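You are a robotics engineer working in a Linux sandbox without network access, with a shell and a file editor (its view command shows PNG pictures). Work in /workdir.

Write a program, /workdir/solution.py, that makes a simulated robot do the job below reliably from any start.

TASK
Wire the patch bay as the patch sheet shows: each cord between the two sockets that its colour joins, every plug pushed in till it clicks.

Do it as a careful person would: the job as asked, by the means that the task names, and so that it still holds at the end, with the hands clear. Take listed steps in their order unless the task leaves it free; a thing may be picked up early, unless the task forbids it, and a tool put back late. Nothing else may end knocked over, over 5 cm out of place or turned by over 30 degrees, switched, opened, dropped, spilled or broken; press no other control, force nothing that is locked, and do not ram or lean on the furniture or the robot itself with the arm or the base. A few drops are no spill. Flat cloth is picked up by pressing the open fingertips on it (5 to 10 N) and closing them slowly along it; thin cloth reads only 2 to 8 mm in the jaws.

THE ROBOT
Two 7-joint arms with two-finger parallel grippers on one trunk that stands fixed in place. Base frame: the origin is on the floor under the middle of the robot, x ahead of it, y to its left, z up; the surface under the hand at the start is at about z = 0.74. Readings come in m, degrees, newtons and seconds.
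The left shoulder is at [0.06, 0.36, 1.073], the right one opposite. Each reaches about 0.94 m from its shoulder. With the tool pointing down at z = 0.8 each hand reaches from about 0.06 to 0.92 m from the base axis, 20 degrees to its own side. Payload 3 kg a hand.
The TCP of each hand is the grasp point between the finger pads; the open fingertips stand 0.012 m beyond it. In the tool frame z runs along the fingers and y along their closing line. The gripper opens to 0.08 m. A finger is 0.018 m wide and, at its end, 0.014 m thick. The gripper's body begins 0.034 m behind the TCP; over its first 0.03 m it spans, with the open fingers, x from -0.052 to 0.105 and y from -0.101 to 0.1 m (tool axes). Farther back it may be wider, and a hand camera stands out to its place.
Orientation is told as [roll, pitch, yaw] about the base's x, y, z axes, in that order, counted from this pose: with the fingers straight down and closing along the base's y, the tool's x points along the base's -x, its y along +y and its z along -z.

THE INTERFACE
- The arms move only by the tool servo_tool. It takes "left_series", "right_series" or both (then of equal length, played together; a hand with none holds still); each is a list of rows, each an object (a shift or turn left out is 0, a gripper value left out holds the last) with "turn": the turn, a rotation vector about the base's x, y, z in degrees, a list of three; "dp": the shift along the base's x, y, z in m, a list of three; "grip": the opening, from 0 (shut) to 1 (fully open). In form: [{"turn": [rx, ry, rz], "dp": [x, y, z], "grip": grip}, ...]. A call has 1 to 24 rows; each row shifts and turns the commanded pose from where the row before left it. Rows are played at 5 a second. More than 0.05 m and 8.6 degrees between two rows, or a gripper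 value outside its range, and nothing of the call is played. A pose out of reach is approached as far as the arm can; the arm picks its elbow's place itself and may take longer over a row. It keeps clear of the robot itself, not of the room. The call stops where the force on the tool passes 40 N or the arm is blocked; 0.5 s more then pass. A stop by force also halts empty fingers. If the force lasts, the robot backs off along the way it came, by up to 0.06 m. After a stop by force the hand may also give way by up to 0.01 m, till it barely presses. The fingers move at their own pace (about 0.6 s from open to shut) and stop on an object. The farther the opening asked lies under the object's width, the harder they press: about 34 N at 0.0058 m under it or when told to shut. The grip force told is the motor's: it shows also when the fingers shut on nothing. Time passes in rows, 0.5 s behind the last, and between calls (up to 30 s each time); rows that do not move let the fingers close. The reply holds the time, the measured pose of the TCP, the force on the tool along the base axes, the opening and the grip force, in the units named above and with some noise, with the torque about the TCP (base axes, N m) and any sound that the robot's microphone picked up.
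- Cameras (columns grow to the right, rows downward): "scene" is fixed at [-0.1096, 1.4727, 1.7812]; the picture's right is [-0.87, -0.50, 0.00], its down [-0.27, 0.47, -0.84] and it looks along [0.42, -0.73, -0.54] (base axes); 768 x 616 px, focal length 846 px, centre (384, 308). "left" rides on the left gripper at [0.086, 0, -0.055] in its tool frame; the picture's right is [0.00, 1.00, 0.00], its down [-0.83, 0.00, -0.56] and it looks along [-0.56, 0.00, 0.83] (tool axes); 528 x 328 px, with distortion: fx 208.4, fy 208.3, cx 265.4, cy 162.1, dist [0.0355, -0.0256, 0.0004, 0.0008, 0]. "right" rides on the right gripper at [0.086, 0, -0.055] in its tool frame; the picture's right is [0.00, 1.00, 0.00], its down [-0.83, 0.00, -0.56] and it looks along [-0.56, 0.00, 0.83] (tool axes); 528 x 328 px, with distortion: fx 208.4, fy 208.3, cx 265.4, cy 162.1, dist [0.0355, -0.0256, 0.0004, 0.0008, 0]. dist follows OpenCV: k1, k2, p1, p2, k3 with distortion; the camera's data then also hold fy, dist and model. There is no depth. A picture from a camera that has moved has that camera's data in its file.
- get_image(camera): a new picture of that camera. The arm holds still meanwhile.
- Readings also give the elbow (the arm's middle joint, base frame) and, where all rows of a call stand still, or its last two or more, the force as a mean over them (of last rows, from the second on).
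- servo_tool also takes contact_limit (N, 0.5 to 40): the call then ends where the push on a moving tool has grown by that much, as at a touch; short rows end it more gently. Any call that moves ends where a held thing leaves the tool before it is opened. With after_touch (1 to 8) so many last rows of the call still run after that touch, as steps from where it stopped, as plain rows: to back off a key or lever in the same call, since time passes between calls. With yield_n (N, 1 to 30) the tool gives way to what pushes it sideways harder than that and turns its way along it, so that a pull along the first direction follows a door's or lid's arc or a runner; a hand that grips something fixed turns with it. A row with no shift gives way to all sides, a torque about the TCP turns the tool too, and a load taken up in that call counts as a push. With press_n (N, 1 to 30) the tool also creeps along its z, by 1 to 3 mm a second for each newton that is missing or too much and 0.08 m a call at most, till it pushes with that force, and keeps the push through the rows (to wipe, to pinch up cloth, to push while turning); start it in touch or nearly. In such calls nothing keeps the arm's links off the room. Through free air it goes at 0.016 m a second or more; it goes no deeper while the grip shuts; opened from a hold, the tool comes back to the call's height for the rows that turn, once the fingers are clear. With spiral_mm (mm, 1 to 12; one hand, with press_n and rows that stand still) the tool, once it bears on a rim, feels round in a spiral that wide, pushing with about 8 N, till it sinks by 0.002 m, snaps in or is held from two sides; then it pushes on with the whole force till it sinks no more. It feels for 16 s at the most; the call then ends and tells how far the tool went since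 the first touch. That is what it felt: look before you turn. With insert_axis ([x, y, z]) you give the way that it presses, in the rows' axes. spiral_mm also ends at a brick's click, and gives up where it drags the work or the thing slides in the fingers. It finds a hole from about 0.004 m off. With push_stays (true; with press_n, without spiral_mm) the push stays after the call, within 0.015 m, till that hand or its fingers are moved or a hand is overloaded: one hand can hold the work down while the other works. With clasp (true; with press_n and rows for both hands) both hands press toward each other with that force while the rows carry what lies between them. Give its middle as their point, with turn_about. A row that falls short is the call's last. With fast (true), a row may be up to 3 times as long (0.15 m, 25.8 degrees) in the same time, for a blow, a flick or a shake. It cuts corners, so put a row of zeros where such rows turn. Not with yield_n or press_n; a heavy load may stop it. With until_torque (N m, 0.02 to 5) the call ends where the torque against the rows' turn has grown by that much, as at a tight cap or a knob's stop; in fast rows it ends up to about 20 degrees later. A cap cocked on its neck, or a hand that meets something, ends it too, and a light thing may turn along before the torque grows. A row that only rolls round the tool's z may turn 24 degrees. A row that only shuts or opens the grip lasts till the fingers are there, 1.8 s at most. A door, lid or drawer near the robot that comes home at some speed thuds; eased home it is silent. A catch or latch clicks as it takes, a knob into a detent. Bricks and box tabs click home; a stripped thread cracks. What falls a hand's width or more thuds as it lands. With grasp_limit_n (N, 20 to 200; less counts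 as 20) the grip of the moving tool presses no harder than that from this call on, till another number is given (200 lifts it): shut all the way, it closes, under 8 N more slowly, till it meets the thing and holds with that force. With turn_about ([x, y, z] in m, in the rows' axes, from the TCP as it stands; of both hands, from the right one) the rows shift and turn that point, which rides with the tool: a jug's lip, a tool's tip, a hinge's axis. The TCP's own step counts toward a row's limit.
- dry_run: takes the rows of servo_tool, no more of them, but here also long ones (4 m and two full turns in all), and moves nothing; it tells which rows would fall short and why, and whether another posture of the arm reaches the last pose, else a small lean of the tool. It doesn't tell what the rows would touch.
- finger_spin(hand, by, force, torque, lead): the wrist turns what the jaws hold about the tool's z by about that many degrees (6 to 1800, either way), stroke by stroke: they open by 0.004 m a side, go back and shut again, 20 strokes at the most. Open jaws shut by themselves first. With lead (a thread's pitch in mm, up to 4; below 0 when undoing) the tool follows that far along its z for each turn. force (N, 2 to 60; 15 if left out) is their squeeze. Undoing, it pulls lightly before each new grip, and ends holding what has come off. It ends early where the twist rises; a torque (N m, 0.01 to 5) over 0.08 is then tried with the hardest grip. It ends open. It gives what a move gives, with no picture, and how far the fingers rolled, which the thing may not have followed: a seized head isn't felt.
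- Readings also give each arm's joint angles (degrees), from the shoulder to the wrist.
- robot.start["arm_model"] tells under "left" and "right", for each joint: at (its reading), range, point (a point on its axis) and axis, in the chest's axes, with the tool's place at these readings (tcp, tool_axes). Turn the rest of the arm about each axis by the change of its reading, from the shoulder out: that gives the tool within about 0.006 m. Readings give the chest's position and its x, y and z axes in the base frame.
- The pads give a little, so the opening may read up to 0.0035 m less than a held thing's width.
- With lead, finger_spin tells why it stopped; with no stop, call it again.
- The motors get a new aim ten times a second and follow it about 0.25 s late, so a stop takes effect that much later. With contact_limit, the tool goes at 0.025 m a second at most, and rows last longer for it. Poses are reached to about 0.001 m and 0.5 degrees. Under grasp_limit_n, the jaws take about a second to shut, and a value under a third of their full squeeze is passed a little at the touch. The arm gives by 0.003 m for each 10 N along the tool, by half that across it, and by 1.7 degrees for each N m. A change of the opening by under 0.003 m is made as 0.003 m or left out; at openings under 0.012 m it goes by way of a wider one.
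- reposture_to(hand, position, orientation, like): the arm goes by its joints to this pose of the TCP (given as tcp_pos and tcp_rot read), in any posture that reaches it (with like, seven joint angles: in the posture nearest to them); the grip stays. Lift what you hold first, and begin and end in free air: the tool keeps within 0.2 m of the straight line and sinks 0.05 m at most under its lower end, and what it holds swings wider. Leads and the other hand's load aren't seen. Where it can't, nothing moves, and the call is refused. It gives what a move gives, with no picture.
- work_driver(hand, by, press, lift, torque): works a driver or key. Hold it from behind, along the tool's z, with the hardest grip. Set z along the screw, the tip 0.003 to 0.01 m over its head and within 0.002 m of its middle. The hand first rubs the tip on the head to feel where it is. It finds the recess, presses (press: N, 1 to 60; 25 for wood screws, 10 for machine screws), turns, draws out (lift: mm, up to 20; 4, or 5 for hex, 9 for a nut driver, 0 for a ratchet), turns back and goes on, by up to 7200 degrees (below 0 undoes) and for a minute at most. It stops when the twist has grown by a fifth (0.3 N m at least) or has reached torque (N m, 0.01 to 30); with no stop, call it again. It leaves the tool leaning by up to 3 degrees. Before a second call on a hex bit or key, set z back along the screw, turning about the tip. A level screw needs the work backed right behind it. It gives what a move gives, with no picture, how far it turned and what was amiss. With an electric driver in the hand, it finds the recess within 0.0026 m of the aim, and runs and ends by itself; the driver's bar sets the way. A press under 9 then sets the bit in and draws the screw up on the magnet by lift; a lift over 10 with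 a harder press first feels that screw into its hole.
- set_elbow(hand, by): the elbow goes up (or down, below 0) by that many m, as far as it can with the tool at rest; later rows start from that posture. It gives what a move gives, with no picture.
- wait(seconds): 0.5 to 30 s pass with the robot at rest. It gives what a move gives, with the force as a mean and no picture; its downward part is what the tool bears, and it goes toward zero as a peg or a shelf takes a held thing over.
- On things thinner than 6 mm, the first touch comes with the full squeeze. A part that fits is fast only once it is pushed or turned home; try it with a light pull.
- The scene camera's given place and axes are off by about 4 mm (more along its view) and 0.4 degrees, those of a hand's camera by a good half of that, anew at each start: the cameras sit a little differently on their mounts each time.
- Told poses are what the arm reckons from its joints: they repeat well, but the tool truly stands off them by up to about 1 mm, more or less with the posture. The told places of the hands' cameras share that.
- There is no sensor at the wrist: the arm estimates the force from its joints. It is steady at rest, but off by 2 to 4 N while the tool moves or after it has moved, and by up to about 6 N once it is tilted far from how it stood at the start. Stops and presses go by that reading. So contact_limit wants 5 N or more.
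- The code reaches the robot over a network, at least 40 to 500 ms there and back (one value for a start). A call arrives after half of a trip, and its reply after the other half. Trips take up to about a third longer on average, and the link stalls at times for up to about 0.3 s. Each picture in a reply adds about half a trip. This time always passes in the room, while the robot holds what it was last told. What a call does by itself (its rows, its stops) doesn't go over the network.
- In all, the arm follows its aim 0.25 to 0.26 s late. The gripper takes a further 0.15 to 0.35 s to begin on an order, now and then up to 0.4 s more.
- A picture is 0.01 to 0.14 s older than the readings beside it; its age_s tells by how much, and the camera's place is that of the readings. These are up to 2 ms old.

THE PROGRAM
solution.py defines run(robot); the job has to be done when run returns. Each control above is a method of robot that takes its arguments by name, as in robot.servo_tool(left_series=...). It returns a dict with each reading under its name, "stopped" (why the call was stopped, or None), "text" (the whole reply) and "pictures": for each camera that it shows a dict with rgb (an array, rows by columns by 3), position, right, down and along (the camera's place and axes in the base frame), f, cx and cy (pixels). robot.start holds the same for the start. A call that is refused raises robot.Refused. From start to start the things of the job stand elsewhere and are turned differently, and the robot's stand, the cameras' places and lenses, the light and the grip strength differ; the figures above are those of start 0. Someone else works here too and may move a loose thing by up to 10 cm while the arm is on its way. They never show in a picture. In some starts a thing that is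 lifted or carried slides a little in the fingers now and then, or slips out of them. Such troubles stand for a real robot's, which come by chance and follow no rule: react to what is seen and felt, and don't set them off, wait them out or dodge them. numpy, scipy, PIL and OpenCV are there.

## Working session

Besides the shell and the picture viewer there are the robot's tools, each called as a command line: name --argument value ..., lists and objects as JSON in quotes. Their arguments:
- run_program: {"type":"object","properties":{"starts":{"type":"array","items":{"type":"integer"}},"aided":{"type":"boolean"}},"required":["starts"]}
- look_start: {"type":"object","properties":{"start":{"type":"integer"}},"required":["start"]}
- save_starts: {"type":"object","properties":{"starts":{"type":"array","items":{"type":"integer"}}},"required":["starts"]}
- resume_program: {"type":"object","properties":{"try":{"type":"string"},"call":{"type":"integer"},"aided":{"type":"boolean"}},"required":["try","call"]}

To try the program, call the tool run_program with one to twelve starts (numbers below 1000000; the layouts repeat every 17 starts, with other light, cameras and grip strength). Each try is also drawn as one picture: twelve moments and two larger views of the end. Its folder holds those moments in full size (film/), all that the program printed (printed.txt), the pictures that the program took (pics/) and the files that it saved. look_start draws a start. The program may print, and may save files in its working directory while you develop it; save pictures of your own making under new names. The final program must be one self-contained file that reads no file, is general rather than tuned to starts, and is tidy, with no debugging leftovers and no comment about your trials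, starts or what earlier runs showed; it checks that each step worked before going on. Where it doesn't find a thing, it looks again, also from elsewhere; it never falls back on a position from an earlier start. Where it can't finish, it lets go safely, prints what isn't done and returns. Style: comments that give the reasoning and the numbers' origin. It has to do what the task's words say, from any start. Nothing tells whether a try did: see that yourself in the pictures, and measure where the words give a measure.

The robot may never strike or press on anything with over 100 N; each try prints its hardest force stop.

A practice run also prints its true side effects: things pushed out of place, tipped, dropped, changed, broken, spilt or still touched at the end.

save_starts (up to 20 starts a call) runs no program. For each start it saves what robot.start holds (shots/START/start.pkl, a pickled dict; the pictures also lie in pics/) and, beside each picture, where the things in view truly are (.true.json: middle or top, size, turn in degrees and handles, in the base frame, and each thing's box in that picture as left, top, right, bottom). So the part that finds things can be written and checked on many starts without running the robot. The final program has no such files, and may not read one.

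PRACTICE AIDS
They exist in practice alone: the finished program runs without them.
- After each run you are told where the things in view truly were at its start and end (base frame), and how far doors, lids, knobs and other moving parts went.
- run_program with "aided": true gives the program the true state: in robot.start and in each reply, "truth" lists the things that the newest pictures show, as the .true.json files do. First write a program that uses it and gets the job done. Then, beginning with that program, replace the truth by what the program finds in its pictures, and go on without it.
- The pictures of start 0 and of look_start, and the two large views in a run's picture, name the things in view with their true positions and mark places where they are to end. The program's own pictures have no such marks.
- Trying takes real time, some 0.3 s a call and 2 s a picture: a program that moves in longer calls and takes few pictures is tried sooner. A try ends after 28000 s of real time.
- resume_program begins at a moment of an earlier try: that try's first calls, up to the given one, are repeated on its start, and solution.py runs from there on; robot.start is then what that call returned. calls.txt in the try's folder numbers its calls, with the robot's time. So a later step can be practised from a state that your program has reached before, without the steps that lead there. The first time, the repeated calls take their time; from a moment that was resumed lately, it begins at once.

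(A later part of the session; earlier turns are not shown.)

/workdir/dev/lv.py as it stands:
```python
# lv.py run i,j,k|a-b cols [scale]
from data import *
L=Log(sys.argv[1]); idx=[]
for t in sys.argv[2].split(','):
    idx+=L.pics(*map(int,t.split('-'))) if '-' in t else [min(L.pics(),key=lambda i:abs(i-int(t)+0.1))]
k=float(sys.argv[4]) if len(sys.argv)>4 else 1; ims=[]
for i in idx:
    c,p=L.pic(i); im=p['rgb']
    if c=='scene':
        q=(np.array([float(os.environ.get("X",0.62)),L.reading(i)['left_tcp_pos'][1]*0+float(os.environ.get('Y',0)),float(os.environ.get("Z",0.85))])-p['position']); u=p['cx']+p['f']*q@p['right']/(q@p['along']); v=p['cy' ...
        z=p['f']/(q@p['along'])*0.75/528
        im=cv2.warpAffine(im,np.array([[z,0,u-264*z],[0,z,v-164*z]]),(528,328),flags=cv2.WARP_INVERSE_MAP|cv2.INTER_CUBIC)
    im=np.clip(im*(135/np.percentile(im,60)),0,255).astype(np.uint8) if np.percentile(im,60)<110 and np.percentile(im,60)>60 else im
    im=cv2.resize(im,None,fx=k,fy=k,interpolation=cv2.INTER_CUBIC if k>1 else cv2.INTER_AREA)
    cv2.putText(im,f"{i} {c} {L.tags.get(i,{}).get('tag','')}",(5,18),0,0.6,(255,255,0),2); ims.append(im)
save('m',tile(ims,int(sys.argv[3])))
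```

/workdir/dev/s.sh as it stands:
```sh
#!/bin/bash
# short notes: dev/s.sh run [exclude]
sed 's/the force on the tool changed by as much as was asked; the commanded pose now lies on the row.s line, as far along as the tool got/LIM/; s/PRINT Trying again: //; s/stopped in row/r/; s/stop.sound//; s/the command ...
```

run_program --starts '[119,107,108,110,113,114,117,121,149,133,135,126]'

```text
start 119: the program ran to its end; ended at 1843 s after 721 calls; force stops 0; side effects: none; picture: runs/029_start119/film.png
truly, at the start (base frame, m): green patch cord middle [0.548, 0.262, 0.744]; green cord plug middle [0.44, 0.234, 0.747], turned 58.0 degrees; green cord plug middle [0.463, 0.269, 0.747], turned 63.0 degrees; red patch cord middle [0.63, 0.46, 0.743]; red cord plug middle [0.514, 0.408, 0.747], turned -76.0 degrees; red cord plug middle [0.503, 0.448, 0.747], turned 105.0 degrees; white patch cord middle [0.813, 0.55, 0.743]; white cord plug middle [0.686, 0.532, 0.747], turned 90.0 degrees; white cord plug middle [0.687, 0.574, 0.747], turned -92.0 degrees; blue patch cord middle [0.606, -0.113, 0.744]; blue cord plug middle [0.493, -0.14, 0.747], turned -68.0 degrees; blue cord plug middle [0.477, -0.101, 0.747], turned 113.0 degrees; orange patch cord middle [0.604, -0.218, 0.743]; orange cord plug middle [0.487, -0.269, 0.747], turned -77.0 degrees; orange cord plug middle [0.477, -0.228, 0.747], turned 104.0 degrees; yellow patch cord middle [0.585, -0.419, 0.743]
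truly, at the end (base frame, m): green patch cord middle [0.711, 0.091, 0.838]; green cord plug middle [0.632, 0.036, 0.796], turned -28.0 degrees; green cord plug middle [0.688, 0.121, 0.796], turned -102.0 degrees; red patch cord middle [0.648, 0.207, 0.838]; red cord plug middle [0.632, 0.165, 0.796], turned 81.0 degrees; red cord plug middle [0.688, 0.25, 0.796], turned 111.0 degrees; white patch cord middle [0.716, -0.031, 0.839]; white cord plug middle [0.632, -0.051, 0.796], turned 25.0 degrees; white cord plug middle [0.688, 0.035, 0.796], turned -174.0 degrees; blue patch cord middle [0.699, 0.173, 0.888]; blue cord plug middle [0.632, 0.207, 0.796], turned -156.0 degrees; blue cord plug middle [0.688, 0.078, 0.796], turned -54.0 degrees; orange patch cord middle [0.705, 0.044, 0.885]; orange cord plug middle [0.688, -0.051, 0.796], turned 116.0 degrees; orange cord plug middle [0.632, 0.078, 0.796], turned -27.0 degrees; yellow patch cord middle [0.69, 0.246, 0.91]
All cords are wired.

start 107: the program ran to its end; ended at 1252 s after 516 calls; force stops 0; side effects: none; picture: runs/029_start107/film.png
truly, at the start (base frame, m): green patch cord middle [0.626, 0.273, 0.743]; green cord plug middle [0.503, 0.241, 0.747], turned 96.0 degrees; green cord plug middle [0.499, 0.282, 0.747], turned -85.0 degrees; red patch cord middle [0.69, 0.328, 0.743]; red cord plug middle [0.562, 0.326, 0.747], turned -99.0 degrees; red cord plug middle [0.568, 0.367, 0.747], turned 82.0 degrees; white patch cord middle [0.582, 0.41, 0.743]; white cord plug middle [0.466, 0.351, 0.747], turned 96.0 degrees; white cord plug middle [0.462, 0.393, 0.747], turned -84.0 degrees; blue patch cord middle [0.561, -0.221, 0.744]; blue cord plug middle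 [0.437, -0.252, 0.747], turned 95.0 degrees; blue cord plug middle [0.434, -0.21, 0.747], turned 95.0 degrees; orange patch cord middle [0.625, -0.304, 0.743]; orange cord plug middle [0.508, -0.355, 0.747], turned -76.0 degrees; orange cord plug middle [0.498, -0.314, 0.747], turned 105.0 degrees; yellow patch cord middle [0.597, -0.404, 0.743]
truly, at the end (base frame, m): green patch cord middle [0.651, -0.046, 0.914]; green cord plug middle [0.688, 0.021, 0.796], turned -102.0 degrees; green cord plug middle [0.632, -0.065, 0.796], turned 77.0 degrees; red patch cord middle [0.644, 0.116, 0.917]; red cord plug middle [0.688, 0.15, 0.796], turned -115.0 degrees; red cord plug middle [0.632, 0.065, 0.796], turned 81.0 degrees; white patch cord middle [0.65, -0.084, 0.913]; white cord plug middle [0.688, -0.064, 0.796], turned 157.0 degrees; white cord plug middle [0.632, -0.15, 0.796], turned 9.0 degrees; blue patch cord middle [0.702, 0.072, 0.891]; blue cord plug middle [0.688, -0.021, 0.796], turned 144.0 degrees; blue cord plug middle [0.632, 0.107, 0.796], turned 32.0 degrees; orange patch cord middle [0.632, -0.092, 0.911]; orange cord plug middle [0.632, -0.022, 0.796], turned -95.0 degrees; orange cord plug middle [0.688, -0.151, 0.796], turned 123.0 degrees; yellow patch cord middle [0.671, 0.135, 0.919]
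All cords are wired.

start 108: the program ran to its end; ended at 2845 s after 993 calls; force stops 1, the hardest at 40 N; side effects: pb white a is still touched; picture: runs/029_start108/film.png
truly, at the start (base frame, m): green patch cord middle [0.536, 0.275, 0.743]; green cord plug middle [0.431, 0.207, 0.747], turned 118.0 degrees; green cord plug middle [0.411, 0.244, 0.747], turned -63.0 degrees; red patch cord middle [0.732, 0.34, 0.743]; red cord plug middle [0.605, 0.327, 0.747], turned -94.0 degrees; red cord plug middle [0.608, 0.369, 0.747], turned 87.0 degrees; white patch cord middle [0.567, 0.421, 0.743]; white cord plug middle [0.464, 0.346, 0.747], turned 117.0 degrees; white cord plug middle [0.445, 0.383, 0.747], turned -64.0 degrees; blue patch cord middle [0.499, -0.164, 0.743]; blue cord plug middle [0.405, -0.157, 0.747], turned -68.0 degrees; blue cord plug middle [0.389, -0.118, 0.747], turned 112.0 degrees; orange patch cord middle [0.59, -0.401, 0.743]; orange cord plug middle [0.466, -0.371, 0.747], turned -114.0 degrees; orange cord plug middle [0.482, -0.332, 0.747], turned 67.0 degrees; yellow patch cord middle [0.723, -0.461, 0.743]
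truly, at the end (base frame, m): green patch cord middle [0.66, -0.021, 0.87]; green cord plug middle [0.582, -0.065, 0.796], turned -24.0 degrees; green cord plug middle [0.638, 0.021, 0.796], turned -157.0 degrees; red patch cord middle [0.732, 0.34, 0.743]; red cord plug middle [0.605, 0.327, 0.747], turned -94.0 degrees; red cord plug middle [0.608, 0.369, 0.747], turned 87.0 degrees; white patch cord middle [0.37, 0.004, 1.022]; white cord plug middle [0.324, 0.066, 1.16], turned 74.0 degrees; white cord plug middle [0.355, 0.013, 0.813], turned -145.0 degrees; blue patch cord middle [0.658, 0.04, 0.883]; blue cord plug middle [0.638, -0.022, 0.796], turned 131.0 degrees; blue cord plug middle [0.582, 0.107, 0.796], turned 14.0 degrees; orange patch cord middle [0.59, -0.401, 0.743]; orange cord plug middle [0.466, -0.371, 0.747], turned -114.0 degrees; orange cord plug middle [0.482, -0.332, 0.747], turned 67.0 degrees; yellow patch cord middle [0.723, -0.461, 0.743]
aborted

start 110: the program ran to its end; ended at 1383 s after 569 calls; force stops 0; side effects: none; picture: runs/029_start110/film.png
truly, at the start (base frame, m): green patch cord middle [0.675, 0.143, 0.743]; green cord plug middle [0.552, 0.106, 0.747], turned 98.0 degrees; green cord plug middle [0.547, 0.148, 0.747], turned -84.0 degrees; red patch cord middle [0.572, 0.177, 0.743]; red cord plug middle [0.446, 0.149, 0.747], turned -95.0 degrees; red cord plug middle [0.449, 0.191, 0.747], turned 85.0 degrees; white patch cord middle [0.649, 0.365, 0.743]; white cord plug middle [0.538, 0.302, 0.747], turned 111.0 degrees; white cord plug middle [0.524, 0.341, 0.747], turned -71.0 degrees; blue patch cord middle [0.569, -0.27, 0.744]; blue cord plug middle [0.492, -0.271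, 0.747], turned -53.0 degrees; blue cord plug middle [0.467, -0.238, 0.747], turned 127.0 degrees; orange patch cord middle [0.595, -0.398, 0.743]; orange cord plug middle [0.47, -0.424, 0.747], turned -88.0 degrees; orange cord plug middle [0.468, -0.382, 0.747], turned 93.0 degrees; yellow patch cord middle [0.605, -0.579, 0.743]
truly, at the end (base frame, m): green patch cord middle [0.713, -0.123, 0.826]; green cord plug middle [0.632, -0.164, 0.796], turned 51.0 degrees; green cord plug middle [0.688, -0.079, 0.796], turned -55.0 degrees; red patch cord middle [0.641, 0.004, 0.916]; red cord plug middle [0.688, 0.05, 0.795], turned -124.0 degrees; red cord plug middle [0.632, -0.036, 0.796], turned 73.0 degrees; white patch cord middle [0.683, -0.226, 0.911]; white cord plug middle [0.632, -0.251, 0.796], turned -4.0 degrees; white cord plug middle [0.688, -0.165, 0.796], turned 168.0 degrees; blue patch cord middle [0.713, -0.056, 0.844]; blue cord plug middle [0.688, -0.122, 0.796], turned 137.0 degrees; blue cord plug middle [0.632, 0.007, 0.796], turned 12.0 degrees; orange patch cord middle [0.633, -0.203, 0.91]; orange cord plug middle [0.632, -0.122, 0.796], turned -95.0 degrees; orange cord plug middle [0.688, -0.251, 0.796], turned 124.0 degrees; yellow patch cord middle [0.664, -0.009, 0.909]
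All cords are wired.

start 113: the program ran to its end; ended at 1357 s after 487 calls; force stops 0; side effects: none; picture: runs/029_start113/film.png
truly, at the start (base frame, m): green patch cord middle [0.702, 0.227, 0.743]; green cord plug middle [0.578, 0.195, 0.747], turned 96.0 degrees; green cord plug middle [0.575, 0.237, 0.747], turned -86.0 degrees; red patch cord middle [0.594, 0.305, 0.743]; red cord plug middle [0.478, 0.251, 0.747], turned -75.0 degrees; red cord plug middle [0.467, 0.291, 0.747], turned 106.0 degrees; white patch cord middle [0.639, 0.447, 0.743]; white cord plug middle [0.522, 0.395, 0.747], turned 105.0 degrees; white cord plug middle [0.512, 0.436, 0.747], turned -76.0 degrees; blue patch cord middle [0.56, -0.325, 0.743]; blue cord plug middle [0.431, -0.311, 0.747], turned -120.0 degrees; blue cord plug middle [0.452, -0.274, 0.747], turned 61.0 degrees; orange patch cord middle [0.628, -0.379, 0.743]; orange cord plug middle [0.502, -0.401, 0.747], turned -90.0 degrees; orange cord plug middle [0.502, -0.359, 0.747], turned 91.0 degrees; yellow patch cord middle [0.513, -0.433, 0.743]
truly, at the end (base frame, m): green patch cord middle [0.659, -0.063, 0.848]; green cord plug middle [0.582, -0.114, 0.796], turned 22.0 degrees; green cord plug middle [0.638, -0.029, 0.796], turned -123.0 degrees; red patch cord middle [0.594, 0.064, 0.918]; red cord plug middle [0.638, 0.1, 0.796], turned -123.0 degrees; red cord plug middle [0.582, 0.014, 0.796], turned 82.0 degrees; white patch cord middle [0.663, -0.179, 0.852]; white cord plug middle [0.582, -0.201, 0.795], turned 2.0 degrees; white cord plug middle [0.638, -0.115, 0.796], turned 171.0 degrees; blue patch cord middle [0.635, 0.016, 0.906]; blue cord plug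 middle [0.638, -0.072, 0.796], turned 130.0 degrees; blue cord plug middle [0.582, 0.057, 0.796], turned -54.0 degrees; orange patch cord middle [0.641, -0.123, 0.908]; orange cord plug middle [0.638, -0.201, 0.795], turned 90.0 degrees; orange cord plug middle [0.582, -0.072, 0.796], turned -75.0 degrees; yellow patch cord middle [0.622, 0.079, 0.92]
All cords are wired.

start 114: the program ran to its end; ended at 1289 s after 453 calls; force stops 0; side effects: none; picture: runs/029_start114/film.png
truly, at the start (base frame, m): green patch cord middle [0.548, 0.333, 0.743]; green cord plug middle [0.418, 0.342, 0.747], turned 68.0 degrees; green cord plug middle [0.436, 0.38, 0.747], turned -116.0 degrees; red patch cord middle [0.675, 0.441, 0.743]; red cord plug middle [0.547, 0.434, 0.747], turned -97.0 degrees; red cord plug middle [0.552, 0.476, 0.747], turned 84.0 degrees; white patch cord middle [0.721, 0.64, 0.743]; white cord plug middle [0.619, 0.563, 0.747], turned 118.0 degrees; white cord plug middle [0.599, 0.6, 0.747], turned -63.0 degrees; blue patch cord middle [0.557, -0.115, 0.743]; blue cord plug middle [0.442, -0.069, 0.747], turned -114.0 degrees; blue cord plug middle [0.459, -0.031, 0.747], turned 67.0 degrees; orange patch cord middle [0.711, -0.264, 0.743]; orange cord plug middle [0.584, -0.277, 0.747], turned -94.0 degrees; orange cord plug middle [0.586, -0.236, 0.747], turned 87.0 degrees; yellow patch cord middle [0.667, -0.371, 0.743]
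truly, at the end (base frame, m): green patch cord middle [0.613, 0.078, 0.917]; green cord plug middle [0.582, 0.035, 0.796], turned 60.0 degrees; green cord plug middle [0.638, 0.121, 0.796], turned -123.0 degrees; red patch cord middle [0.591, 0.219, 0.916]; red cord plug middle [0.638, 0.25, 0.796], turned -112.0 degrees; red cord plug middle [0.582, 0.165, 0.796], turned 87.0 degrees; white patch cord middle [0.613, 0.038, 0.899]; white cord plug middle [0.638, 0.035, 0.796], turned 147.0 degrees; white cord plug middle [0.582, -0.051, 0.796], turned 17.0 degrees; blue patch cord middle [0.583, 0.112, 0.893]; blue cord plug middle [0.582, 0.207, 0.796], turned 1.0 degrees; blue cord plug middle [0.638, 0.078, 0.796], turned -177.0 degrees; orange patch cord middle [0.607, 0.02, 0.917]; orange cord plug middle [0.638, -0.051, 0.796], turned 123.0 degrees; orange cord plug middle [0.582, 0.078, 0.796], turned -75.0 degrees; yellow patch cord middle [0.621, 0.232, 0.92]
All cords are wired.

start 117: the program ran to its end; ended at 2052 s after 677 calls; force stops 0; side effects: none; picture: runs/029_start117/film.png
truly, at the start (base frame, m): green patch cord middle [0.618, 0.265, 0.744]; green cord plug middle [0.489, 0.277, 0.747], turned 63.0 degrees; green cord plug middle [0.51, 0.314, 0.747], turned -119.0 degrees; red patch cord middle [0.662, 0.393, 0.743]; red cord plug middle [0.534, 0.387, 0.747], turned -98.0 degrees; red cord plug middle [0.539, 0.429, 0.747], turned 84.0 degrees; white patch cord middle [0.517, 0.523, 0.743]; white cord plug middle [0.402, 0.466, 0.747], turned 108.0 degrees; white cord plug middle [0.39, 0.506, 0.747], turned -74.0 degrees; blue patch cord middle [0.523, -0.133, 0.743]; blue cord plug middle [0.423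, -0.129, 0.747], turned -69.0 degrees; blue cord plug middle [0.408, -0.09, 0.747], turned 111.0 degrees; orange patch cord middle [0.743, -0.319, 0.743]; orange cord plug middle [0.617, -0.34, 0.747], turned -90.0 degrees; orange cord plug middle [0.617, -0.299, 0.747], turned 91.0 degrees; yellow patch cord middle [0.606, -0.386, 0.743]
truly, at the end (base frame, m): green patch cord middle [0.65, 0.024, 0.813]; green cord plug middle [0.582, -0.015, 0.796], turned 85.0 degrees; green cord plug middle [0.638, 0.071, 0.796], turned 162.0 degrees; red patch cord middle [0.589, 0.171, 0.915]; red cord plug middle [0.638, 0.2, 0.796], turned -114.0 degrees; red cord plug middle [0.582, 0.115, 0.796], turned 52.0 degrees; white patch cord middle [0.639, -0.074, 0.907]; white cord plug middle [0.582, -0.101, 0.796], turned 5.0 degrees; white cord plug middle [0.638, -0.014, 0.796], turned 163.0 degrees; blue patch cord middle [0.629, 0.068, 0.894]; blue cord plug middle [0.582, 0.158, 0.796], turned 156.0 degrees; blue cord plug middle [0.638, 0.028, 0.796], turned -13.0 degrees; orange patch cord middle [0.583, -0.049, 0.911]; orange cord plug middle [0.582, 0.028, 0.796], turned -96.0 degrees; orange cord plug middle [0.638, -0.101, 0.796], turned 124.0 degrees; yellow patch cord middle [0.623, 0.189, 0.919]
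All cords are wired.

start 121: the program ran to its end; ended at 1477 s after 513 calls; force stops 0; side effects: none; picture: runs/029_start121/film.png
truly, at the start (base frame, m): green patch cord middle [0.558, 0.333, 0.745]; green cord plug middle [0.434, 0.291, 0.747], turned 100.0 degrees; green cord plug middle [0.435, 0.332, 0.747], turned 100.0 degrees; red patch cord middle [0.656, 0.411, 0.752]; red cord plug middle [0.53, 0.4, 0.747], turned -83.0 degrees; red cord plug middle [0.536, 0.443, 0.747], turned -107.0 degrees; white patch cord middle [0.516, 0.396, 0.745]; white cord plug middle [0.39, 0.413, 0.747], turned -105.0 degrees; white cord plug middle [0.402, 0.453, 0.747], turned -107.0 degrees; blue patch cord middle [0.51, -0.158, 0.743]; blue cord plug middle [0.384, -0.14, 0.747], turned -108.0 degrees; blue cord plug middle [0.396, -0.1, 0.747], turned 73.0 degrees; orange patch cord middle [0.604, -0.231, 0.743]; orange cord plug middle [0.493, -0.294, 0.747], turned -70.0 degrees; orange cord plug middle [0.478, -0.255, 0.747], turned 111.0 degrees; yellow patch cord middle [0.751, -0.37, 0.743]
truly, at the end (base frame, m): green patch cord middle [0.565, 0.052, 0.885]; green cord plug middle [0.638, 0.071, 0.796], turned -99.0 degrees; green cord plug middle [0.582, -0.015, 0.796], turned 25.0 degrees; red patch cord middle [0.573, 0.183, 0.821]; red cord plug middle [0.638, 0.201, 0.796], turned -60.0 degrees; red cord plug middle [0.582, 0.114, 0.796], turned -66.0 degrees; white patch cord middle [0.649, -0.079, 0.897]; white cord plug middle [0.582, -0.101, 0.796], turned 11.0 degrees; white cord plug middle [0.638, -0.015, 0.796], turned 158.0 degrees; blue patch cord middle [0.601, 0.08, 0.912]; blue cord plug middle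 [0.582, 0.157, 0.796], turned 8.0 degrees; blue cord plug middle [0.638, 0.028, 0.796], turned 171.0 degrees; orange patch cord middle [0.575, -0.054, 0.905]; orange cord plug middle [0.582, 0.028, 0.795], turned -83.0 degrees; orange cord plug middle [0.638, -0.101, 0.796], turned 88.0 degrees; yellow patch cord middle [0.63, 0.203, 0.913]
All cords are wired.

start 149: the program ran to its end; ended at 1382 s after 519 calls; force stops 0; side effects: none; picture: runs/029_start149/film.png
truly, at the start (base frame, m): green patch cord middle [0.51, 0.327, 0.743]; green cord plug middle [0.396, 0.284, 0.747], turned 93.0 degrees; green cord plug middle [0.41, 0.324, 0.747], turned 72.0 degrees; red patch cord middle [0.753, 0.504, 0.743]; red cord plug middle [0.626, 0.486, 0.747], turned -92.0 degrees; red cord plug middle [0.627, 0.528, 0.747], turned 89.0 degrees; white patch cord middle [0.681, 0.6, 0.743]; white cord plug middle [0.554, 0.586, 0.747], turned 87.0 degrees; white cord plug middle [0.557, 0.628, 0.747], turned -94.0 degrees; blue patch cord middle [0.609, -0.092, 0.746]; blue cord plug middle [0.491, -0.063, 0.747], turned -105.0 degrees; blue cord plug middle [0.5, -0.022, 0.747], turned -110.0 degrees; orange patch cord middle [0.544, -0.114, 0.744]; orange cord plug middle [0.434, -0.176, 0.747], turned 82.0 degrees; orange cord plug middle [0.419, -0.141, 0.747], turned 112.0 degrees; yellow patch cord middle [0.486, -0.191, 0.745]
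truly, at the end (base frame, m): green patch cord middle [0.668, 0.14, 0.844]; green cord plug middle [0.582, 0.085, 0.796], turned -24.0 degrees; green cord plug middle [0.638, 0.171, 0.796], turned -78.0 degrees; red patch cord middle [0.598, 0.255, 0.917]; red cord plug middle [0.638, 0.301, 0.796], turned -66.0 degrees; red cord plug middle [0.582, 0.214, 0.796], turned 85.0 degrees; white patch cord middle [0.661, 0.023, 0.851]; white cord plug middle [0.582, -0.001, 0.796], turned 25.0 degrees; white cord plug middle [0.638, 0.085, 0.796], turned 139.0 degrees; blue patch cord middle [0.58, 0.163, 0.817]; blue cord plug middle [0.582, 0.257, 0.796], turned -32.0 degrees; blue cord plug middle [0.638, 0.128, 0.796], turned 105.0 degrees; orange patch cord middle [0.637, 0.077, 0.91]; orange cord plug middle [0.638, -0.001, 0.796], turned 100.0 degrees; orange cord plug middle [0.582, 0.129, 0.796], turned -75.0 degrees; yellow patch cord middle [0.627, 0.266, 0.916]
All cords are wired.

start 133: the program ran to its end; ended at 1493 s after 562 calls; force stops 0; side effects: none; picture: runs/029_start133/film.png
truly, at the start (base frame, m): green patch cord middle [0.642, 0.283, 0.743]; green cord plug middle [0.554, 0.191, 0.747], turned 129.0 degrees; green cord plug middle [0.53, 0.223, 0.747], turned 126.0 degrees; red patch cord middle [0.547, 0.269, 0.744]; red cord plug middle [0.429, 0.221, 0.747], turned 102.0 degrees; red cord plug middle [0.419, 0.262, 0.747], turned 102.0 degrees; white patch cord middle [0.511, 0.422, 0.743]; white cord plug middle [0.404, 0.352, 0.747], turned 115.0 degrees; white cord plug middle [0.387, 0.39, 0.747], turned -67.0 degrees; blue patch cord middle [0.575, -0.258, 0.744]; blue cord plug middle [0.474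, -0.241, 0.747], turned -78.0 degrees; blue cord plug middle [0.466, -0.2, 0.747], turned 101.0 degrees; orange patch cord middle [0.698, -0.395, 0.743]; orange cord plug middle [0.572, -0.416, 0.747], turned -90.0 degrees; orange cord plug middle [0.571, -0.374, 0.747], turned 91.0 degrees; yellow patch cord middle [0.494, -0.472, 0.743]
truly, at the end (base frame, m): green patch cord middle [0.653, -0.066, 0.834]; green cord plug middle [0.582, -0.114, 0.796], turned 60.0 degrees; green cord plug middle [0.638, -0.029, 0.796], turned 159.0 degrees; red patch cord middle [0.637, 0.012, 0.888]; red cord plug middle [0.582, 0.014, 0.796], turned 48.0 degrees; red cord plug middle [0.638, 0.1, 0.796], turned -126.0 degrees; white patch cord middle [0.604, -0.131, 0.911]; white cord plug middle [0.638, -0.115, 0.796], turned 152.0 degrees; white cord plug middle [0.582, -0.201, 0.796], turned 1.0 degrees; blue patch cord middle [0.648, -0.001, 0.854]; blue cord plug middle [0.582, 0.057, 0.796], turned 177.0 degrees; blue cord plug middle [0.638, -0.072, 0.796], turned -37.0 degrees; orange patch cord middle [0.579, -0.143, 0.909]; orange cord plug middle [0.582, -0.072, 0.796], turned -81.0 degrees; orange cord plug middle [0.638, -0.201, 0.796], turned 100.0 degrees; yellow patch cord middle [0.619, 0.023, 0.885]
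All cords are wired.

start 135: the program ran to its end; ended at 1520 s after 587 calls; force stops 1, the hardest at 40 N; side effects: none; picture: runs/029_start135/film.png
truly, at the start (base frame, m): green patch cord middle [0.57, 0.21, 0.743]; green cord plug middle [0.443, 0.18, 0.747], turned 84.0 degrees; green cord plug middle [0.449, 0.222, 0.747], turned -98.0 degrees; red patch cord middle [0.648, 0.309, 0.743]; red cord plug middle [0.528, 0.272, 0.747], turned 102.0 degrees; red cord plug middle [0.52, 0.309, 0.747], turned 96.0 degrees; white patch cord middle [0.62, 0.34, 0.746]; white cord plug middle [0.509, 0.41, 0.747], turned 49.0 degrees; white cord plug middle [0.559, 0.453, 0.747], turned 37.0 degrees; blue patch cord middle [0.587, -0.188, 0.745]; blue cord plug middle [0.499, -0.166, 0.747], turned -74.0 degrees; blue cord plug middle [0.488, -0.125, 0.747], turned 106.0 degrees; orange patch cord middle [0.564, -0.281, 0.743]; orange cord plug middle [0.46, -0.355, 0.747], turned -64.0 degrees; orange cord plug middle [0.442, -0.317, 0.747], turned 116.0 degrees; yellow patch cord middle [0.694, -0.429, 0.743]
truly, at the end (base frame, m): green patch cord middle [0.645, 0.005, 0.902]; green cord plug middle [0.688, 0.022, 0.796], turned -160.0 degrees; green cord plug middle [0.632, -0.064, 0.796], turned -20.0 degrees; red patch cord middle [0.684, 0.088, 0.912]; red cord plug middle [0.632, 0.064, 0.796], turned 65.0 degrees; red cord plug middle [0.688, 0.151, 0.796], turned -95.0 degrees; white patch cord middle [0.684, -0.123, 0.91]; white cord plug middle [0.632, -0.15, 0.796], turned 25.0 degrees; white cord plug middle [0.688, -0.065, 0.796], turned 153.0 degrees; blue patch cord middle [0.63, 0.013, 0.882]; blue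 cord plug middle [0.688, -0.021, 0.796], turned -43.0 degrees; blue cord plug middle [0.632, 0.107, 0.796], turned 129.0 degrees; orange patch cord middle [0.626, -0.103, 0.905]; orange cord plug middle [0.632, -0.022, 0.796], turned -83.0 degrees; orange cord plug middle [0.688, -0.151, 0.796], turned 108.0 degrees; yellow patch cord middle [0.682, 0.148, 0.915]
All cords are wired.

start 126: the program ran to its end; ended at 1462 s after 557 calls; force stops 0; side effects: none; picture: runs/029_start126/film.png
truly, at the start (base frame, m): green patch cord middle [0.663, 0.37, 0.743]; green cord plug middle [0.537, 0.348, 0.747], turned 6.0 degrees; green cord plug middle [0.537, 0.389, 0.748], turned -96.0 degrees; red patch cord middle [0.54, 0.352, 0.744]; red cord plug middle [0.416, 0.383, 0.747], turned -113.0 degrees; red cord plug middle [0.432, 0.422, 0.747], turned -113.0 degrees; white patch cord middle [0.581, 0.559, 0.743]; white cord plug middle [0.457, 0.527, 0.747], turned 96.0 degrees; white cord plug middle [0.454, 0.569, 0.747], turned -86.0 degrees; blue patch cord middle [0.672, -0.19, 0.743]; blue cord plug middle [0.545, -0.188, 0.747], turned 85.0 degrees; blue cord plug middle [0.551, -0.147, 0.747], turned 78.0 degrees; orange patch cord middle [0.712, -0.262, 0.743]; orange cord plug middle [0.582, -0.269, 0.747], turned 91.0 degrees; orange cord plug middle [0.591, -0.234, 0.747], turned -96.0 degrees; yellow patch cord middle [0.516, -0.277, 0.743]
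truly, at the end (base frame, m): green patch cord middle [0.645, 0.09, 0.825]; green cord plug middle [0.582, 0.036, 0.796], turned 64.0 degrees; green cord plug middle [0.638, 0.121, 0.796], turned 148.0 degrees; red patch cord middle [0.648, 0.172, 0.878]; red cord plug middle [0.582, 0.165, 0.796], turned 48.0 degrees; red cord plug middle [0.638, 0.25, 0.796], turned 178.0 degrees; white patch cord middle [0.644, -0.028, 0.903]; white cord plug middle [0.582, -0.051, 0.796], turned 26.0 degrees; white cord plug middle [0.638, 0.035, 0.796], turned 157.0 degrees; blue patch cord middle [0.667, 0.164, 0.868]; blue cord plug middle [0.638, 0.078, 0.796], turned 117.0 degrees; blue cord plug middle [0.582, 0.207, 0.796], turned -57.0 degrees; orange patch cord middle [0.576, -0.005, 0.904]; orange cord plug middle [0.582, 0.078, 0.796], turned -50.0 degrees; orange cord plug middle [0.638, -0.051, 0.796], turned 124.0 degrees; yellow patch cord middle [0.613, 0.17, 0.87]
All cords are wired.
```

```bash
cd /workdir && cp -r src old/src_029 && W=170 dev/s.sh 029_start108 | sed -n '14,200p'
```

```text
#182 t475 ease [2.1 0.100 -15.6]
#187 t485 push 0 014 (1.5, 0.2, 0.3) r 19 (right hand): LIM snap
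#193 t512 plan blue (1, 1) left -165 -74.2 False 1.59
#206 t535 push 0 -0.0016 (-0.5, 0.8, 0.7) r 19 (left hand): LIM snap
#220 t570 pick white (0.838, 0.797) [0.472 0.350 0.747] left [-154.2 -24.0 0] -66 0.028 0.959 None False 0 False
#238 t612 take right [-88.1 69.2 2.1] -66 0 4.02
#250 t667 plan white (0, 5) right -67.5 -66 True 2.07
#259 t684 push 0 0.0041 (1.9, -0.9, 0.7) r 14 (right hand): LIM 
#264 t694 push 1 -0.0089 (-2.9, -5.4, 18.9) None 
#269 t709 press 30 r 2 (right hand): it sank and bears again, or is held from two sides;  [0.002 -0.003 -0.011 -1.8 2.6 -2.0] None
#279 t730 feel [5.2 0.200 -0.700] [0 0 -0.500]
#282 t735 feel [-2.0 3.9 -0.900] [0 0 -1.0]
#286 t740 feel [-2.4 -4.5 -1.0] [0 0 -1.0]
#293 t762 push 0 -0.0019 (0.9, -1.3, 1.7) r 19 (right hand): LIM snap
#299 t790    r 11 (left hand): the held thing left the tool;  None
#299 t790 short left [0.515 -0.114 0.879 -168.7 54.8 -0.400] [0.534 -0.162 0.853 -165.0 65.8 0] [41.0 32.5 15.8 110.6 -88.5 55.5 -47.8]
#312 t821    None pop
#328 t868 the white plug was not seen hanging still.
#349 t930 take left [-164.3 58.1 17.7] -66 0 3.49
#360 t964    r 3 (right hand): the held thing left the tool;  None
#360 t964 short right [0.528 -0.141 1.1 -72.0 46.1 0.200] [0.639 -0.168 1.1 -67.5 46.0 0] [5.1 -1.4 5.6 125.4 49.1 71.7 59.9]
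#363 t979    None thud
#380 t1030 the white cord hangs in the hand's way.
#401 t1095 the white cord hangs in the hand's way.
#421 t1156 the white cord hangs in the hand's way.
#442 t1223 the white cord hangs in the hand's way.
#468 t1293 pick white (0.766, 0.761) [0.400 0.122 0.747] right [222.5 -24.0 0] -66 0.028 1.07 None False 0 False
#493 t1360 the white plug was not seen hanging still.
#514 t1426 the white plug was not seen hanging still.
#538 t1492 pick white (0.899, 0.79) [0.451 -0.096 0.751] left [9.4 -16.3 -0] -90 0.028 6.66 None False 0 False
#562 t1559 the white cord hangs in the hand's way.
#582 t1620 the white cord hangs in the hand's way.
#603 t1688 the white cord hangs in the hand's way.
#623 t1751 the white cord hangs in the hand's way.
#648 t1822 pick white (0.817, 0.796) [0.401 0.119 0.747] right [209.2 -24.0 0] -66 0.028 1.84 None False 0 False
#672 t1888 the white plug was not seen hanging still.
#693 t1952 the white plug was not seen hanging still.
#718 t2023 pick white (0.87, 0.865) [0.500 0.078 0.764] right [20.2 -26.8 -0] 90 0.028 6.26 None False 0 False
#738 t2076 take left [-145.5 40.1 39.0] -74 0 6.96
#769 t2180 the white cord hangs in the hand's way.
#790 t2249 the white cord hangs in the hand's way.
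#811 t2313 the white cord hangs in the hand's way.
#831 t2375 the white cord hangs in the hand's way.
#856 t2443 pick white (0.85, 0.697) [0.398 0.117 0.747] right [213.1 -24.0 0] -66 0.028 1.96 None False 0 False
#880 t2510 the white plug was not seen hanging still.
#900 t2570 the white plug was not seen hanging still.
#924 t2634 pick white (0.796, 0.784) [0.452 -0.112 0.747] left [-10.7 -16.0 -0] -74 0.028 1.17 None False 1 False
#951 t2715 the white cord hangs in the hand's way.
#973 t2782 the white cord hangs in the hand's way.
#993 t2845 the white cord hangs in the hand's way.
#993 t2845 real 4423 s
```

```bash
cd /workdir && for r in runs/029_*; do n=$(basename $r); [ $n = 029_start108 ] && continue; echo "== $n"; grep -E "PRINT|stray|snag|pulled|examine|passed its limit|thud|pop" $r/notes.txt | grep -v "examine False () ()" | cut -c1-150; done 2>&1 | grep -v "All cords"
```

```text
== 029_start107
== 029_start110
#150 t340 PRINT Trying again: the blue cord hangs in the hand's way.
#430 t1012 PRINT Trying again: the red plug was not seen hanging still.
== 029_start113
#65 t132 PRINT Trying again: the left hand did not arrive (stopped in row 7 (right hand): the held thing left the tool; the commanded pose is now the 
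== 029_start114
== 029_start117
#157 t410 PRINT Trying again: the blue plug was not seen hanging still.
#210 t591 PRINT Trying again: the blue cord hangs in the hand's way.
#241 t675 PRINT Trying again: the left hand did not arrive (out of reach).
#275 t807 PRINT Trying again: the left hand did not arrive (stopped in row 10 (right hand): the force on the tool changed by as much as was asked; the
#282 t848   stop/sound None thud
#321 t974 push 0 0.00499 (-1.3, 0.1, 0.8) stopped in row 16 (right hand): the force on the tool changed by as much as was asked; the commanded pose no
#326 t984 push 1 0.00639 (-2.7, -0.4, 1.1) stopped in row 14 (right hand): the force on the tool changed by as much as was asked; the commanded pose n
#363 t1078 push 0 -0.00151 (-2.9, 1.2, 1.5) stopped in row 19 (right hand): the force on the tool changed by as much as was asked; the commanded pose 
#374 t1118 push 0 0.00119 (-3.4, 0.3, 2.3) stopped in row 17 (left hand): the force on the tool changed by as much as was asked; the commanded pose no
#430 t1281 push 0 -0.00461 (-3.2, -1.4, 0.9) stopped in row 19 (right hand): the force on the tool changed by as much as was asked; the commanded pose
#442 t1327 push 0 -2.08e-05 (-2, -1.6, 3.8) stopped in row 19 (left hand): the force on the tool changed by as much as was asked; the commanded pose n
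#500 t1496 push 0 -0.00141 (-3.6, 0.6, 1.6) stopped in row 17 (left hand): the force on the tool changed by as much as was asked; the commanded pose n
#511 t1539 push 0 -0.00136 (-2, -1.8, 3.7) stopped in row 19 (right hand): the force on the tool changed by as much as was asked; the commanded pose n
#544 t1625 PRINT Trying again: the red plug was not seen hanging still.
#583 t1763 push 0 -0.00269 (-1.7, -1.6, 1.3) stopped in row 18 (left hand): the force on the tool changed by as much as was asked; the commanded pose 
#596 t1806 push 0 -0.00221 (-6, -4, 19.9) None thudsnap
#644 t1954 push 0 -0.00126 (-8.5, -1, 21) None thudsnap
#660 t2004 push 0 -0.00051 (-4.6, 1.5, 0.2) stopped in row 19 (left hand): the force on the tool changed by as much as was asked; the commanded pose n
== 029_start119
#53 t91 PRINT Trying again: the green cord hangs in the hand's way.
#84 t181 PRINT Trying again: the right hand did not arrive (stopped in row 7 (left hand): the held thing left the tool; the commanded pose is now the 
#300 t751   stop/sound stopped in row 2 (right hand): the held thing left the tool; the commanded pose is now the measured one thud
#300 t751 PRINT Trying again: the right hand did not arrive (stopped in row 2 (right hand): the held thing left the tool; the commanded pose is now th
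#346 t885 push 0 -0.00326 (-6.9, -2.8, 20.3) None thudsnap
#357 t925 push 0 -0.00147 (1.8, 2, -1.4) stopped in row 19 (left hand): the force on the tool changed by as much as was asked; the commanded pose now 
#450 t1124 push 0 -0.00126 (-1.4, -0.8, 6.1) stopped in row 19 (left hand): the force on the tool changed by as much as was asked; the commanded pose 
#470 t1175 push 0 -0.00174 (-4.8, -13.5, 25.1) None thudsnap
#514 t1287   stop/sound stopped in row 2 (left hand): the held thing left the tool; the commanded pose is now the measured one thud
#514 t1287 PRINT Trying again: the left hand did not arrive (stopped in row 2 (left hand): the held thing left the tool; the commanded pose is now the
#554 t1422 push 0 -0.00296 (-4.2, -1, 22.3) None thudthudsnap
#572 t1470 push 0 0.00184 (-0.3, -4.2, 3.7) stopped in row 19 (right hand): the force on the tool changed by as much as was asked; the commanded pose 
#577 t1478 push 1 0.00694 (-0.4, -4.2, 5.2) stopped in row 15 (right hand): the force on the tool changed by as much as was asked; the commanded pose 
#605 t1534 push 0 0.00544 (-1.5, -8, 32.6) None thudthudsnap
#646 t1637 PRINT Trying again: the right hand did not arrive (stopped in row 4 (left hand): the held thing left the tool; the commanded pose is now th
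#684 t1757 push 0 -0.00176 (-4.7, -1, 20.8) None thudthudsnap
#700 t1802 push 0 0.000538 (-0.2, 1.4, -0.1) stopped in row 19 (left hand): the force on the tool changed by as much as was asked; the commanded pose 
#720 t1840 examine False ((1, 5)) ()
== 029_start121
#64 t132 PRINT Trying again: the right hand did not arrive (stopped in row 11 (right hand): the held thing left the tool; the commanded pose is now th
== 029_start126
#350 t876 PRINT Trying again: the red plug was not seen hanging still.
#371 t934 PRINT Trying again: the red plug was not seen hanging still.
#484 t1261 PRINT Trying again: the orange plug was not seen hanging still.
== 029_start133
#44 t78   stop/sound None thud, thud
#109 t265 push 0 -0.00315 (-0.2, -1.1, 3.5) stopped in row 19 (left hand): the force on the tool changed by as much as was asked; the commanded pose n
#131 t318 push 0 -0.00255 (-2.3, 0.9, 4.6) stopped in row 19 (right hand): the force on the tool changed by as much as was asked; the commanded pose n
#210 t537 push 0 -0.00125 (0.9, -1.7, 0.7) stopped in row 18 (right hand): the force on the tool changed by as much as was asked; the commanded pose n
#222 t574 push 0 -0.000848 (0.2, -0.7, 3.8) stopped in row 18 (left hand): the force on the tool changed by as much as was asked; the commanded pose n
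#279 t727 push 0 0.000252 (1, -1.8, 1.2) stopped in row 18 (right hand): the force on the tool changed by as much as was asked; the commanded pose now
#302 t789 push 0 -0.000351 (-0.8, -0.9, 3.5) stopped in row 19 (left hand): the force on the tool changed by as much as was asked; the commanded pose 
#358 t933 push 0 0.000252 (2.6, -2.3, 2.6) stopped in row 18 (left hand): the force on the tool changed by as much as was asked; the commanded pose no
#370 t975 push 0 -0.00194 (-1.2, -1.7, 4.4) stopped in row 19 (right hand): the force on the tool changed by as much as was asked; the commanded pose 
#415 t1086 PRINT Trying again: the left hand did not arrive (stopped in row 3 (right hand): the held thing left the tool; the commanded pose is now th
#460 t1218 push 0 -0.00249 (1.3, -1.9, 3.3) stopped in row 19 (left hand): the force on the tool changed by as much as was asked; the commanded pose n
#471 t1255 push 0 -0.00105 (2.1, -2.7, 1.9) stopped in row 19 (right hand): the force on the tool changed by as much as was asked; the commanded pose 
#530 t1408 push 0 -0.00239 (1.4, -3.1, 0.2) stopped in row 19 (right hand): the force on the tool changed by as much as was asked; the commanded pose 
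#547 t1454 push 0 -0.00295 (-3.7, 4.2, 26.2) None thud, thudsnap
== 029_start135
#296 t781 PRINT Trying again: the yellow plug was not seen hanging still.
#351 t943 press 30 stopped in row 2 (left hand): the force on the tool passed its limit at 40 N (the readings are from after the stop); the commanded 
== 029_start149
```

```bash
cd /workdir && sed -n '/#299 /,$p' runs/029_start108/notes.txt | grep -E "hanging|take|pick|PRINT" | cut -c1-150 | awk '!(/hanging \(/ && p==$1){print} {p=$1}' | sed 's/PRINT Trying again://'; python dev/lv.py 029_start108 375,378,396,399,488,491,509,512,557,560,667,670,764,767,946,949 4 0.75
```

```text
#299 t790  the left hand did not arrive (stopped in row 11 (left hand): the held thing left the tool; the commanded pose is now the
#328 t868 hanging (([11.0 -29.4 -9.4], [0.2409 -0.5304 -0.8128], 0.406))
#328 t868  the white plug was not seen hanging still.
#349 t930 hanging (([5.7 -45.4 -7.1], [-0.1146 -0.1600 -0.9805], 0.546))
#349 t930 take left [-164.3 58.1 17.7] -66 0 3.49
#360 t964  the right hand did not arrive (stopped in row 3 (right hand): the held thing left the tool; the commanded pose is now th
#380 t1030 hanging (([-26.3 -47.3 -9.3], [-0.4438 0.2220 -0.8682], 0.594))
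#380 t1030  the white cord hangs in the hand's way.
#401 t1095 hanging (([-42.1 -33.0 -7.8], [-0.3084 0.3631 -0.8792], 0.606))
#401 t1095  the white cord hangs in the hand's way.
#421 t1156 hanging (([-52.8 -12.3 -10.7], [-0.1479 0.4563 -0.8775], 0.531))
#421 t1156  the white cord hangs in the hand's way.
#442 t1223 hanging (([-35.0 -40.7 -11.2], [-0.3892 0.2565 -0.8847], 0.61))
#442 t1223  the white cord hangs in the hand's way.
#468 t1293 pick white (0.766, 0.761) [0.4007 0.1221 0.7470] right [222.5 -24.0 0.0000] -66 0.028 1.07 None False 0 False
#493 t1360 hanging (([79.2 -115.8 11.7], [0.1835 0.8434 -0.5051], 0.382))
#493 t1360  the white plug was not seen hanging still.
#514 t1426 hanging (([81.8 -71.0 18.5], [0.0703 -0.8282 -0.5559], 0.4))
#514 t1426  the white plug was not seen hanging still.
#538 t1492 pick white (0.899, 0.79) [0.4514 -0.0965 0.7519] left [9.4 -16.3 -0.0000] -90 0.028 6.66 None False 0 False
#562 t1559 hanging (([-44.7 -38.8 3.4], [-0.4062 0.2939 -0.8652], 0.59))
#562 t1559  the white cord hangs in the hand's way.
#582 t1620 hanging (([-56.9 -19.3 3.5], [-0.2491 0.4358 -0.8649], 0.602))
#582 t1620  the white cord hangs in the hand's way.
#603 t1688 hanging (([-32.7 -50.6 3.9], [-0.4550 0.1973 -0.8684], 0.58))
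#603 t1688  the white cord hangs in the hand's way.
#623 t1751 hanging (([-51.5 -32.4 2.4], [-0.3566 0.3518 -0.8655], 0.63))
#623 t1751  the white cord hangs in the hand's way.
#648 t1822 pick white (0.817, 0.796) [0.4018 0.1191 0.7470] right [209.2 -24.0 0.0000] -66 0.028 1.84 None False 0 False
#672 t1888 hanging (([67.1 -114.9 10.7], [0.4691 0.7914 -0.3920], 0.328))
#672 t1888  the white plug was not seen hanging still.
#693 t1952 hanging (([46.0 -86.4 15.7], [0.9002 -0.2168 -0.3777], 0.358))
#693 t1952  the white plug was not seen hanging still.
#718 t2023 pick white (0.87, 0.865) [0.5005 0.0786 0.7643] right [20.2 -26.8 -0.0000] 90 0.028 6.26 None False 0 False
#738 t2076 hanging (([22.4 -38.8 14.9], [-0.3885 -0.4832 -0.7846], 0.6))
#738 t2076 take left [-145.5 40.1 39.0] -74 0 6.96
#769 t2180 hanging (([-56.0 -23.1 3.7], [-0.3280 0.3225 -0.8879], 0.543))
#769 t2180  the white cord hangs in the hand's way.
#790 t2249 hanging (([-29.6 -54.1 4.2], [-0.4645 0.0463 -0.8844], 0.653))
#790 t2249  the white cord hangs in the hand's way.
#811 t2313 hanging (([-48.3 -37.2 3.9], [-0.4080 0.2364 -0.8819], 0.62))
#811 t2313  the white cord hangs in the hand's way.
#831 t2375 hanging (([-58.9 -11.1 -0.6423], [-0.3106 0.3093 -0.8988], 0.474))
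#831 t2375  the white cord hangs in the hand's way.
#856 t2443 pick white (0.85, 0.697) [0.3984 0.1178 0.7470] right [213.1 -24.0 0.0000] -66 0.028 1.96 None False 0 False
#880 t2510 hanging (([76.7 -114.2 12.8], [0.2856 0.7405 -0.6084], 0.322))
#880 t2510  the white plug was not seen hanging still.
#900 t2570 hanging (([74.4 -65.5 20.3], [0.1868 -0.8283 -0.5282], 0.373))
#900 t2570  the white plug was not seen hanging still.
#924 t2634 pick white (0.796, 0.784) [0.4523 -0.1126 0.7470] left [-10.7 -16.0 -0.0001] -74 0.028 1.17 None False 1 False
#951 t2715 hanging (([-20.1 -52.6 10.2], [-0.4592 -0.0390 -0.8875], 0.585))
#951 t2715  the white cord hangs in the hand's way.
#973 t2782 hanging (([-39.7 -38.7 7.9], [-0.4592 0.1528 -0.8751], 0.631))
#973 t2782  the white cord hangs in the hand's way.
#993 t2845 hanging (([-52.3 -19.2 9.4], [-0.3522 0.3028 -0.8856], 0.589))
#993 t2845  the white cord hangs in the hand's way.
```

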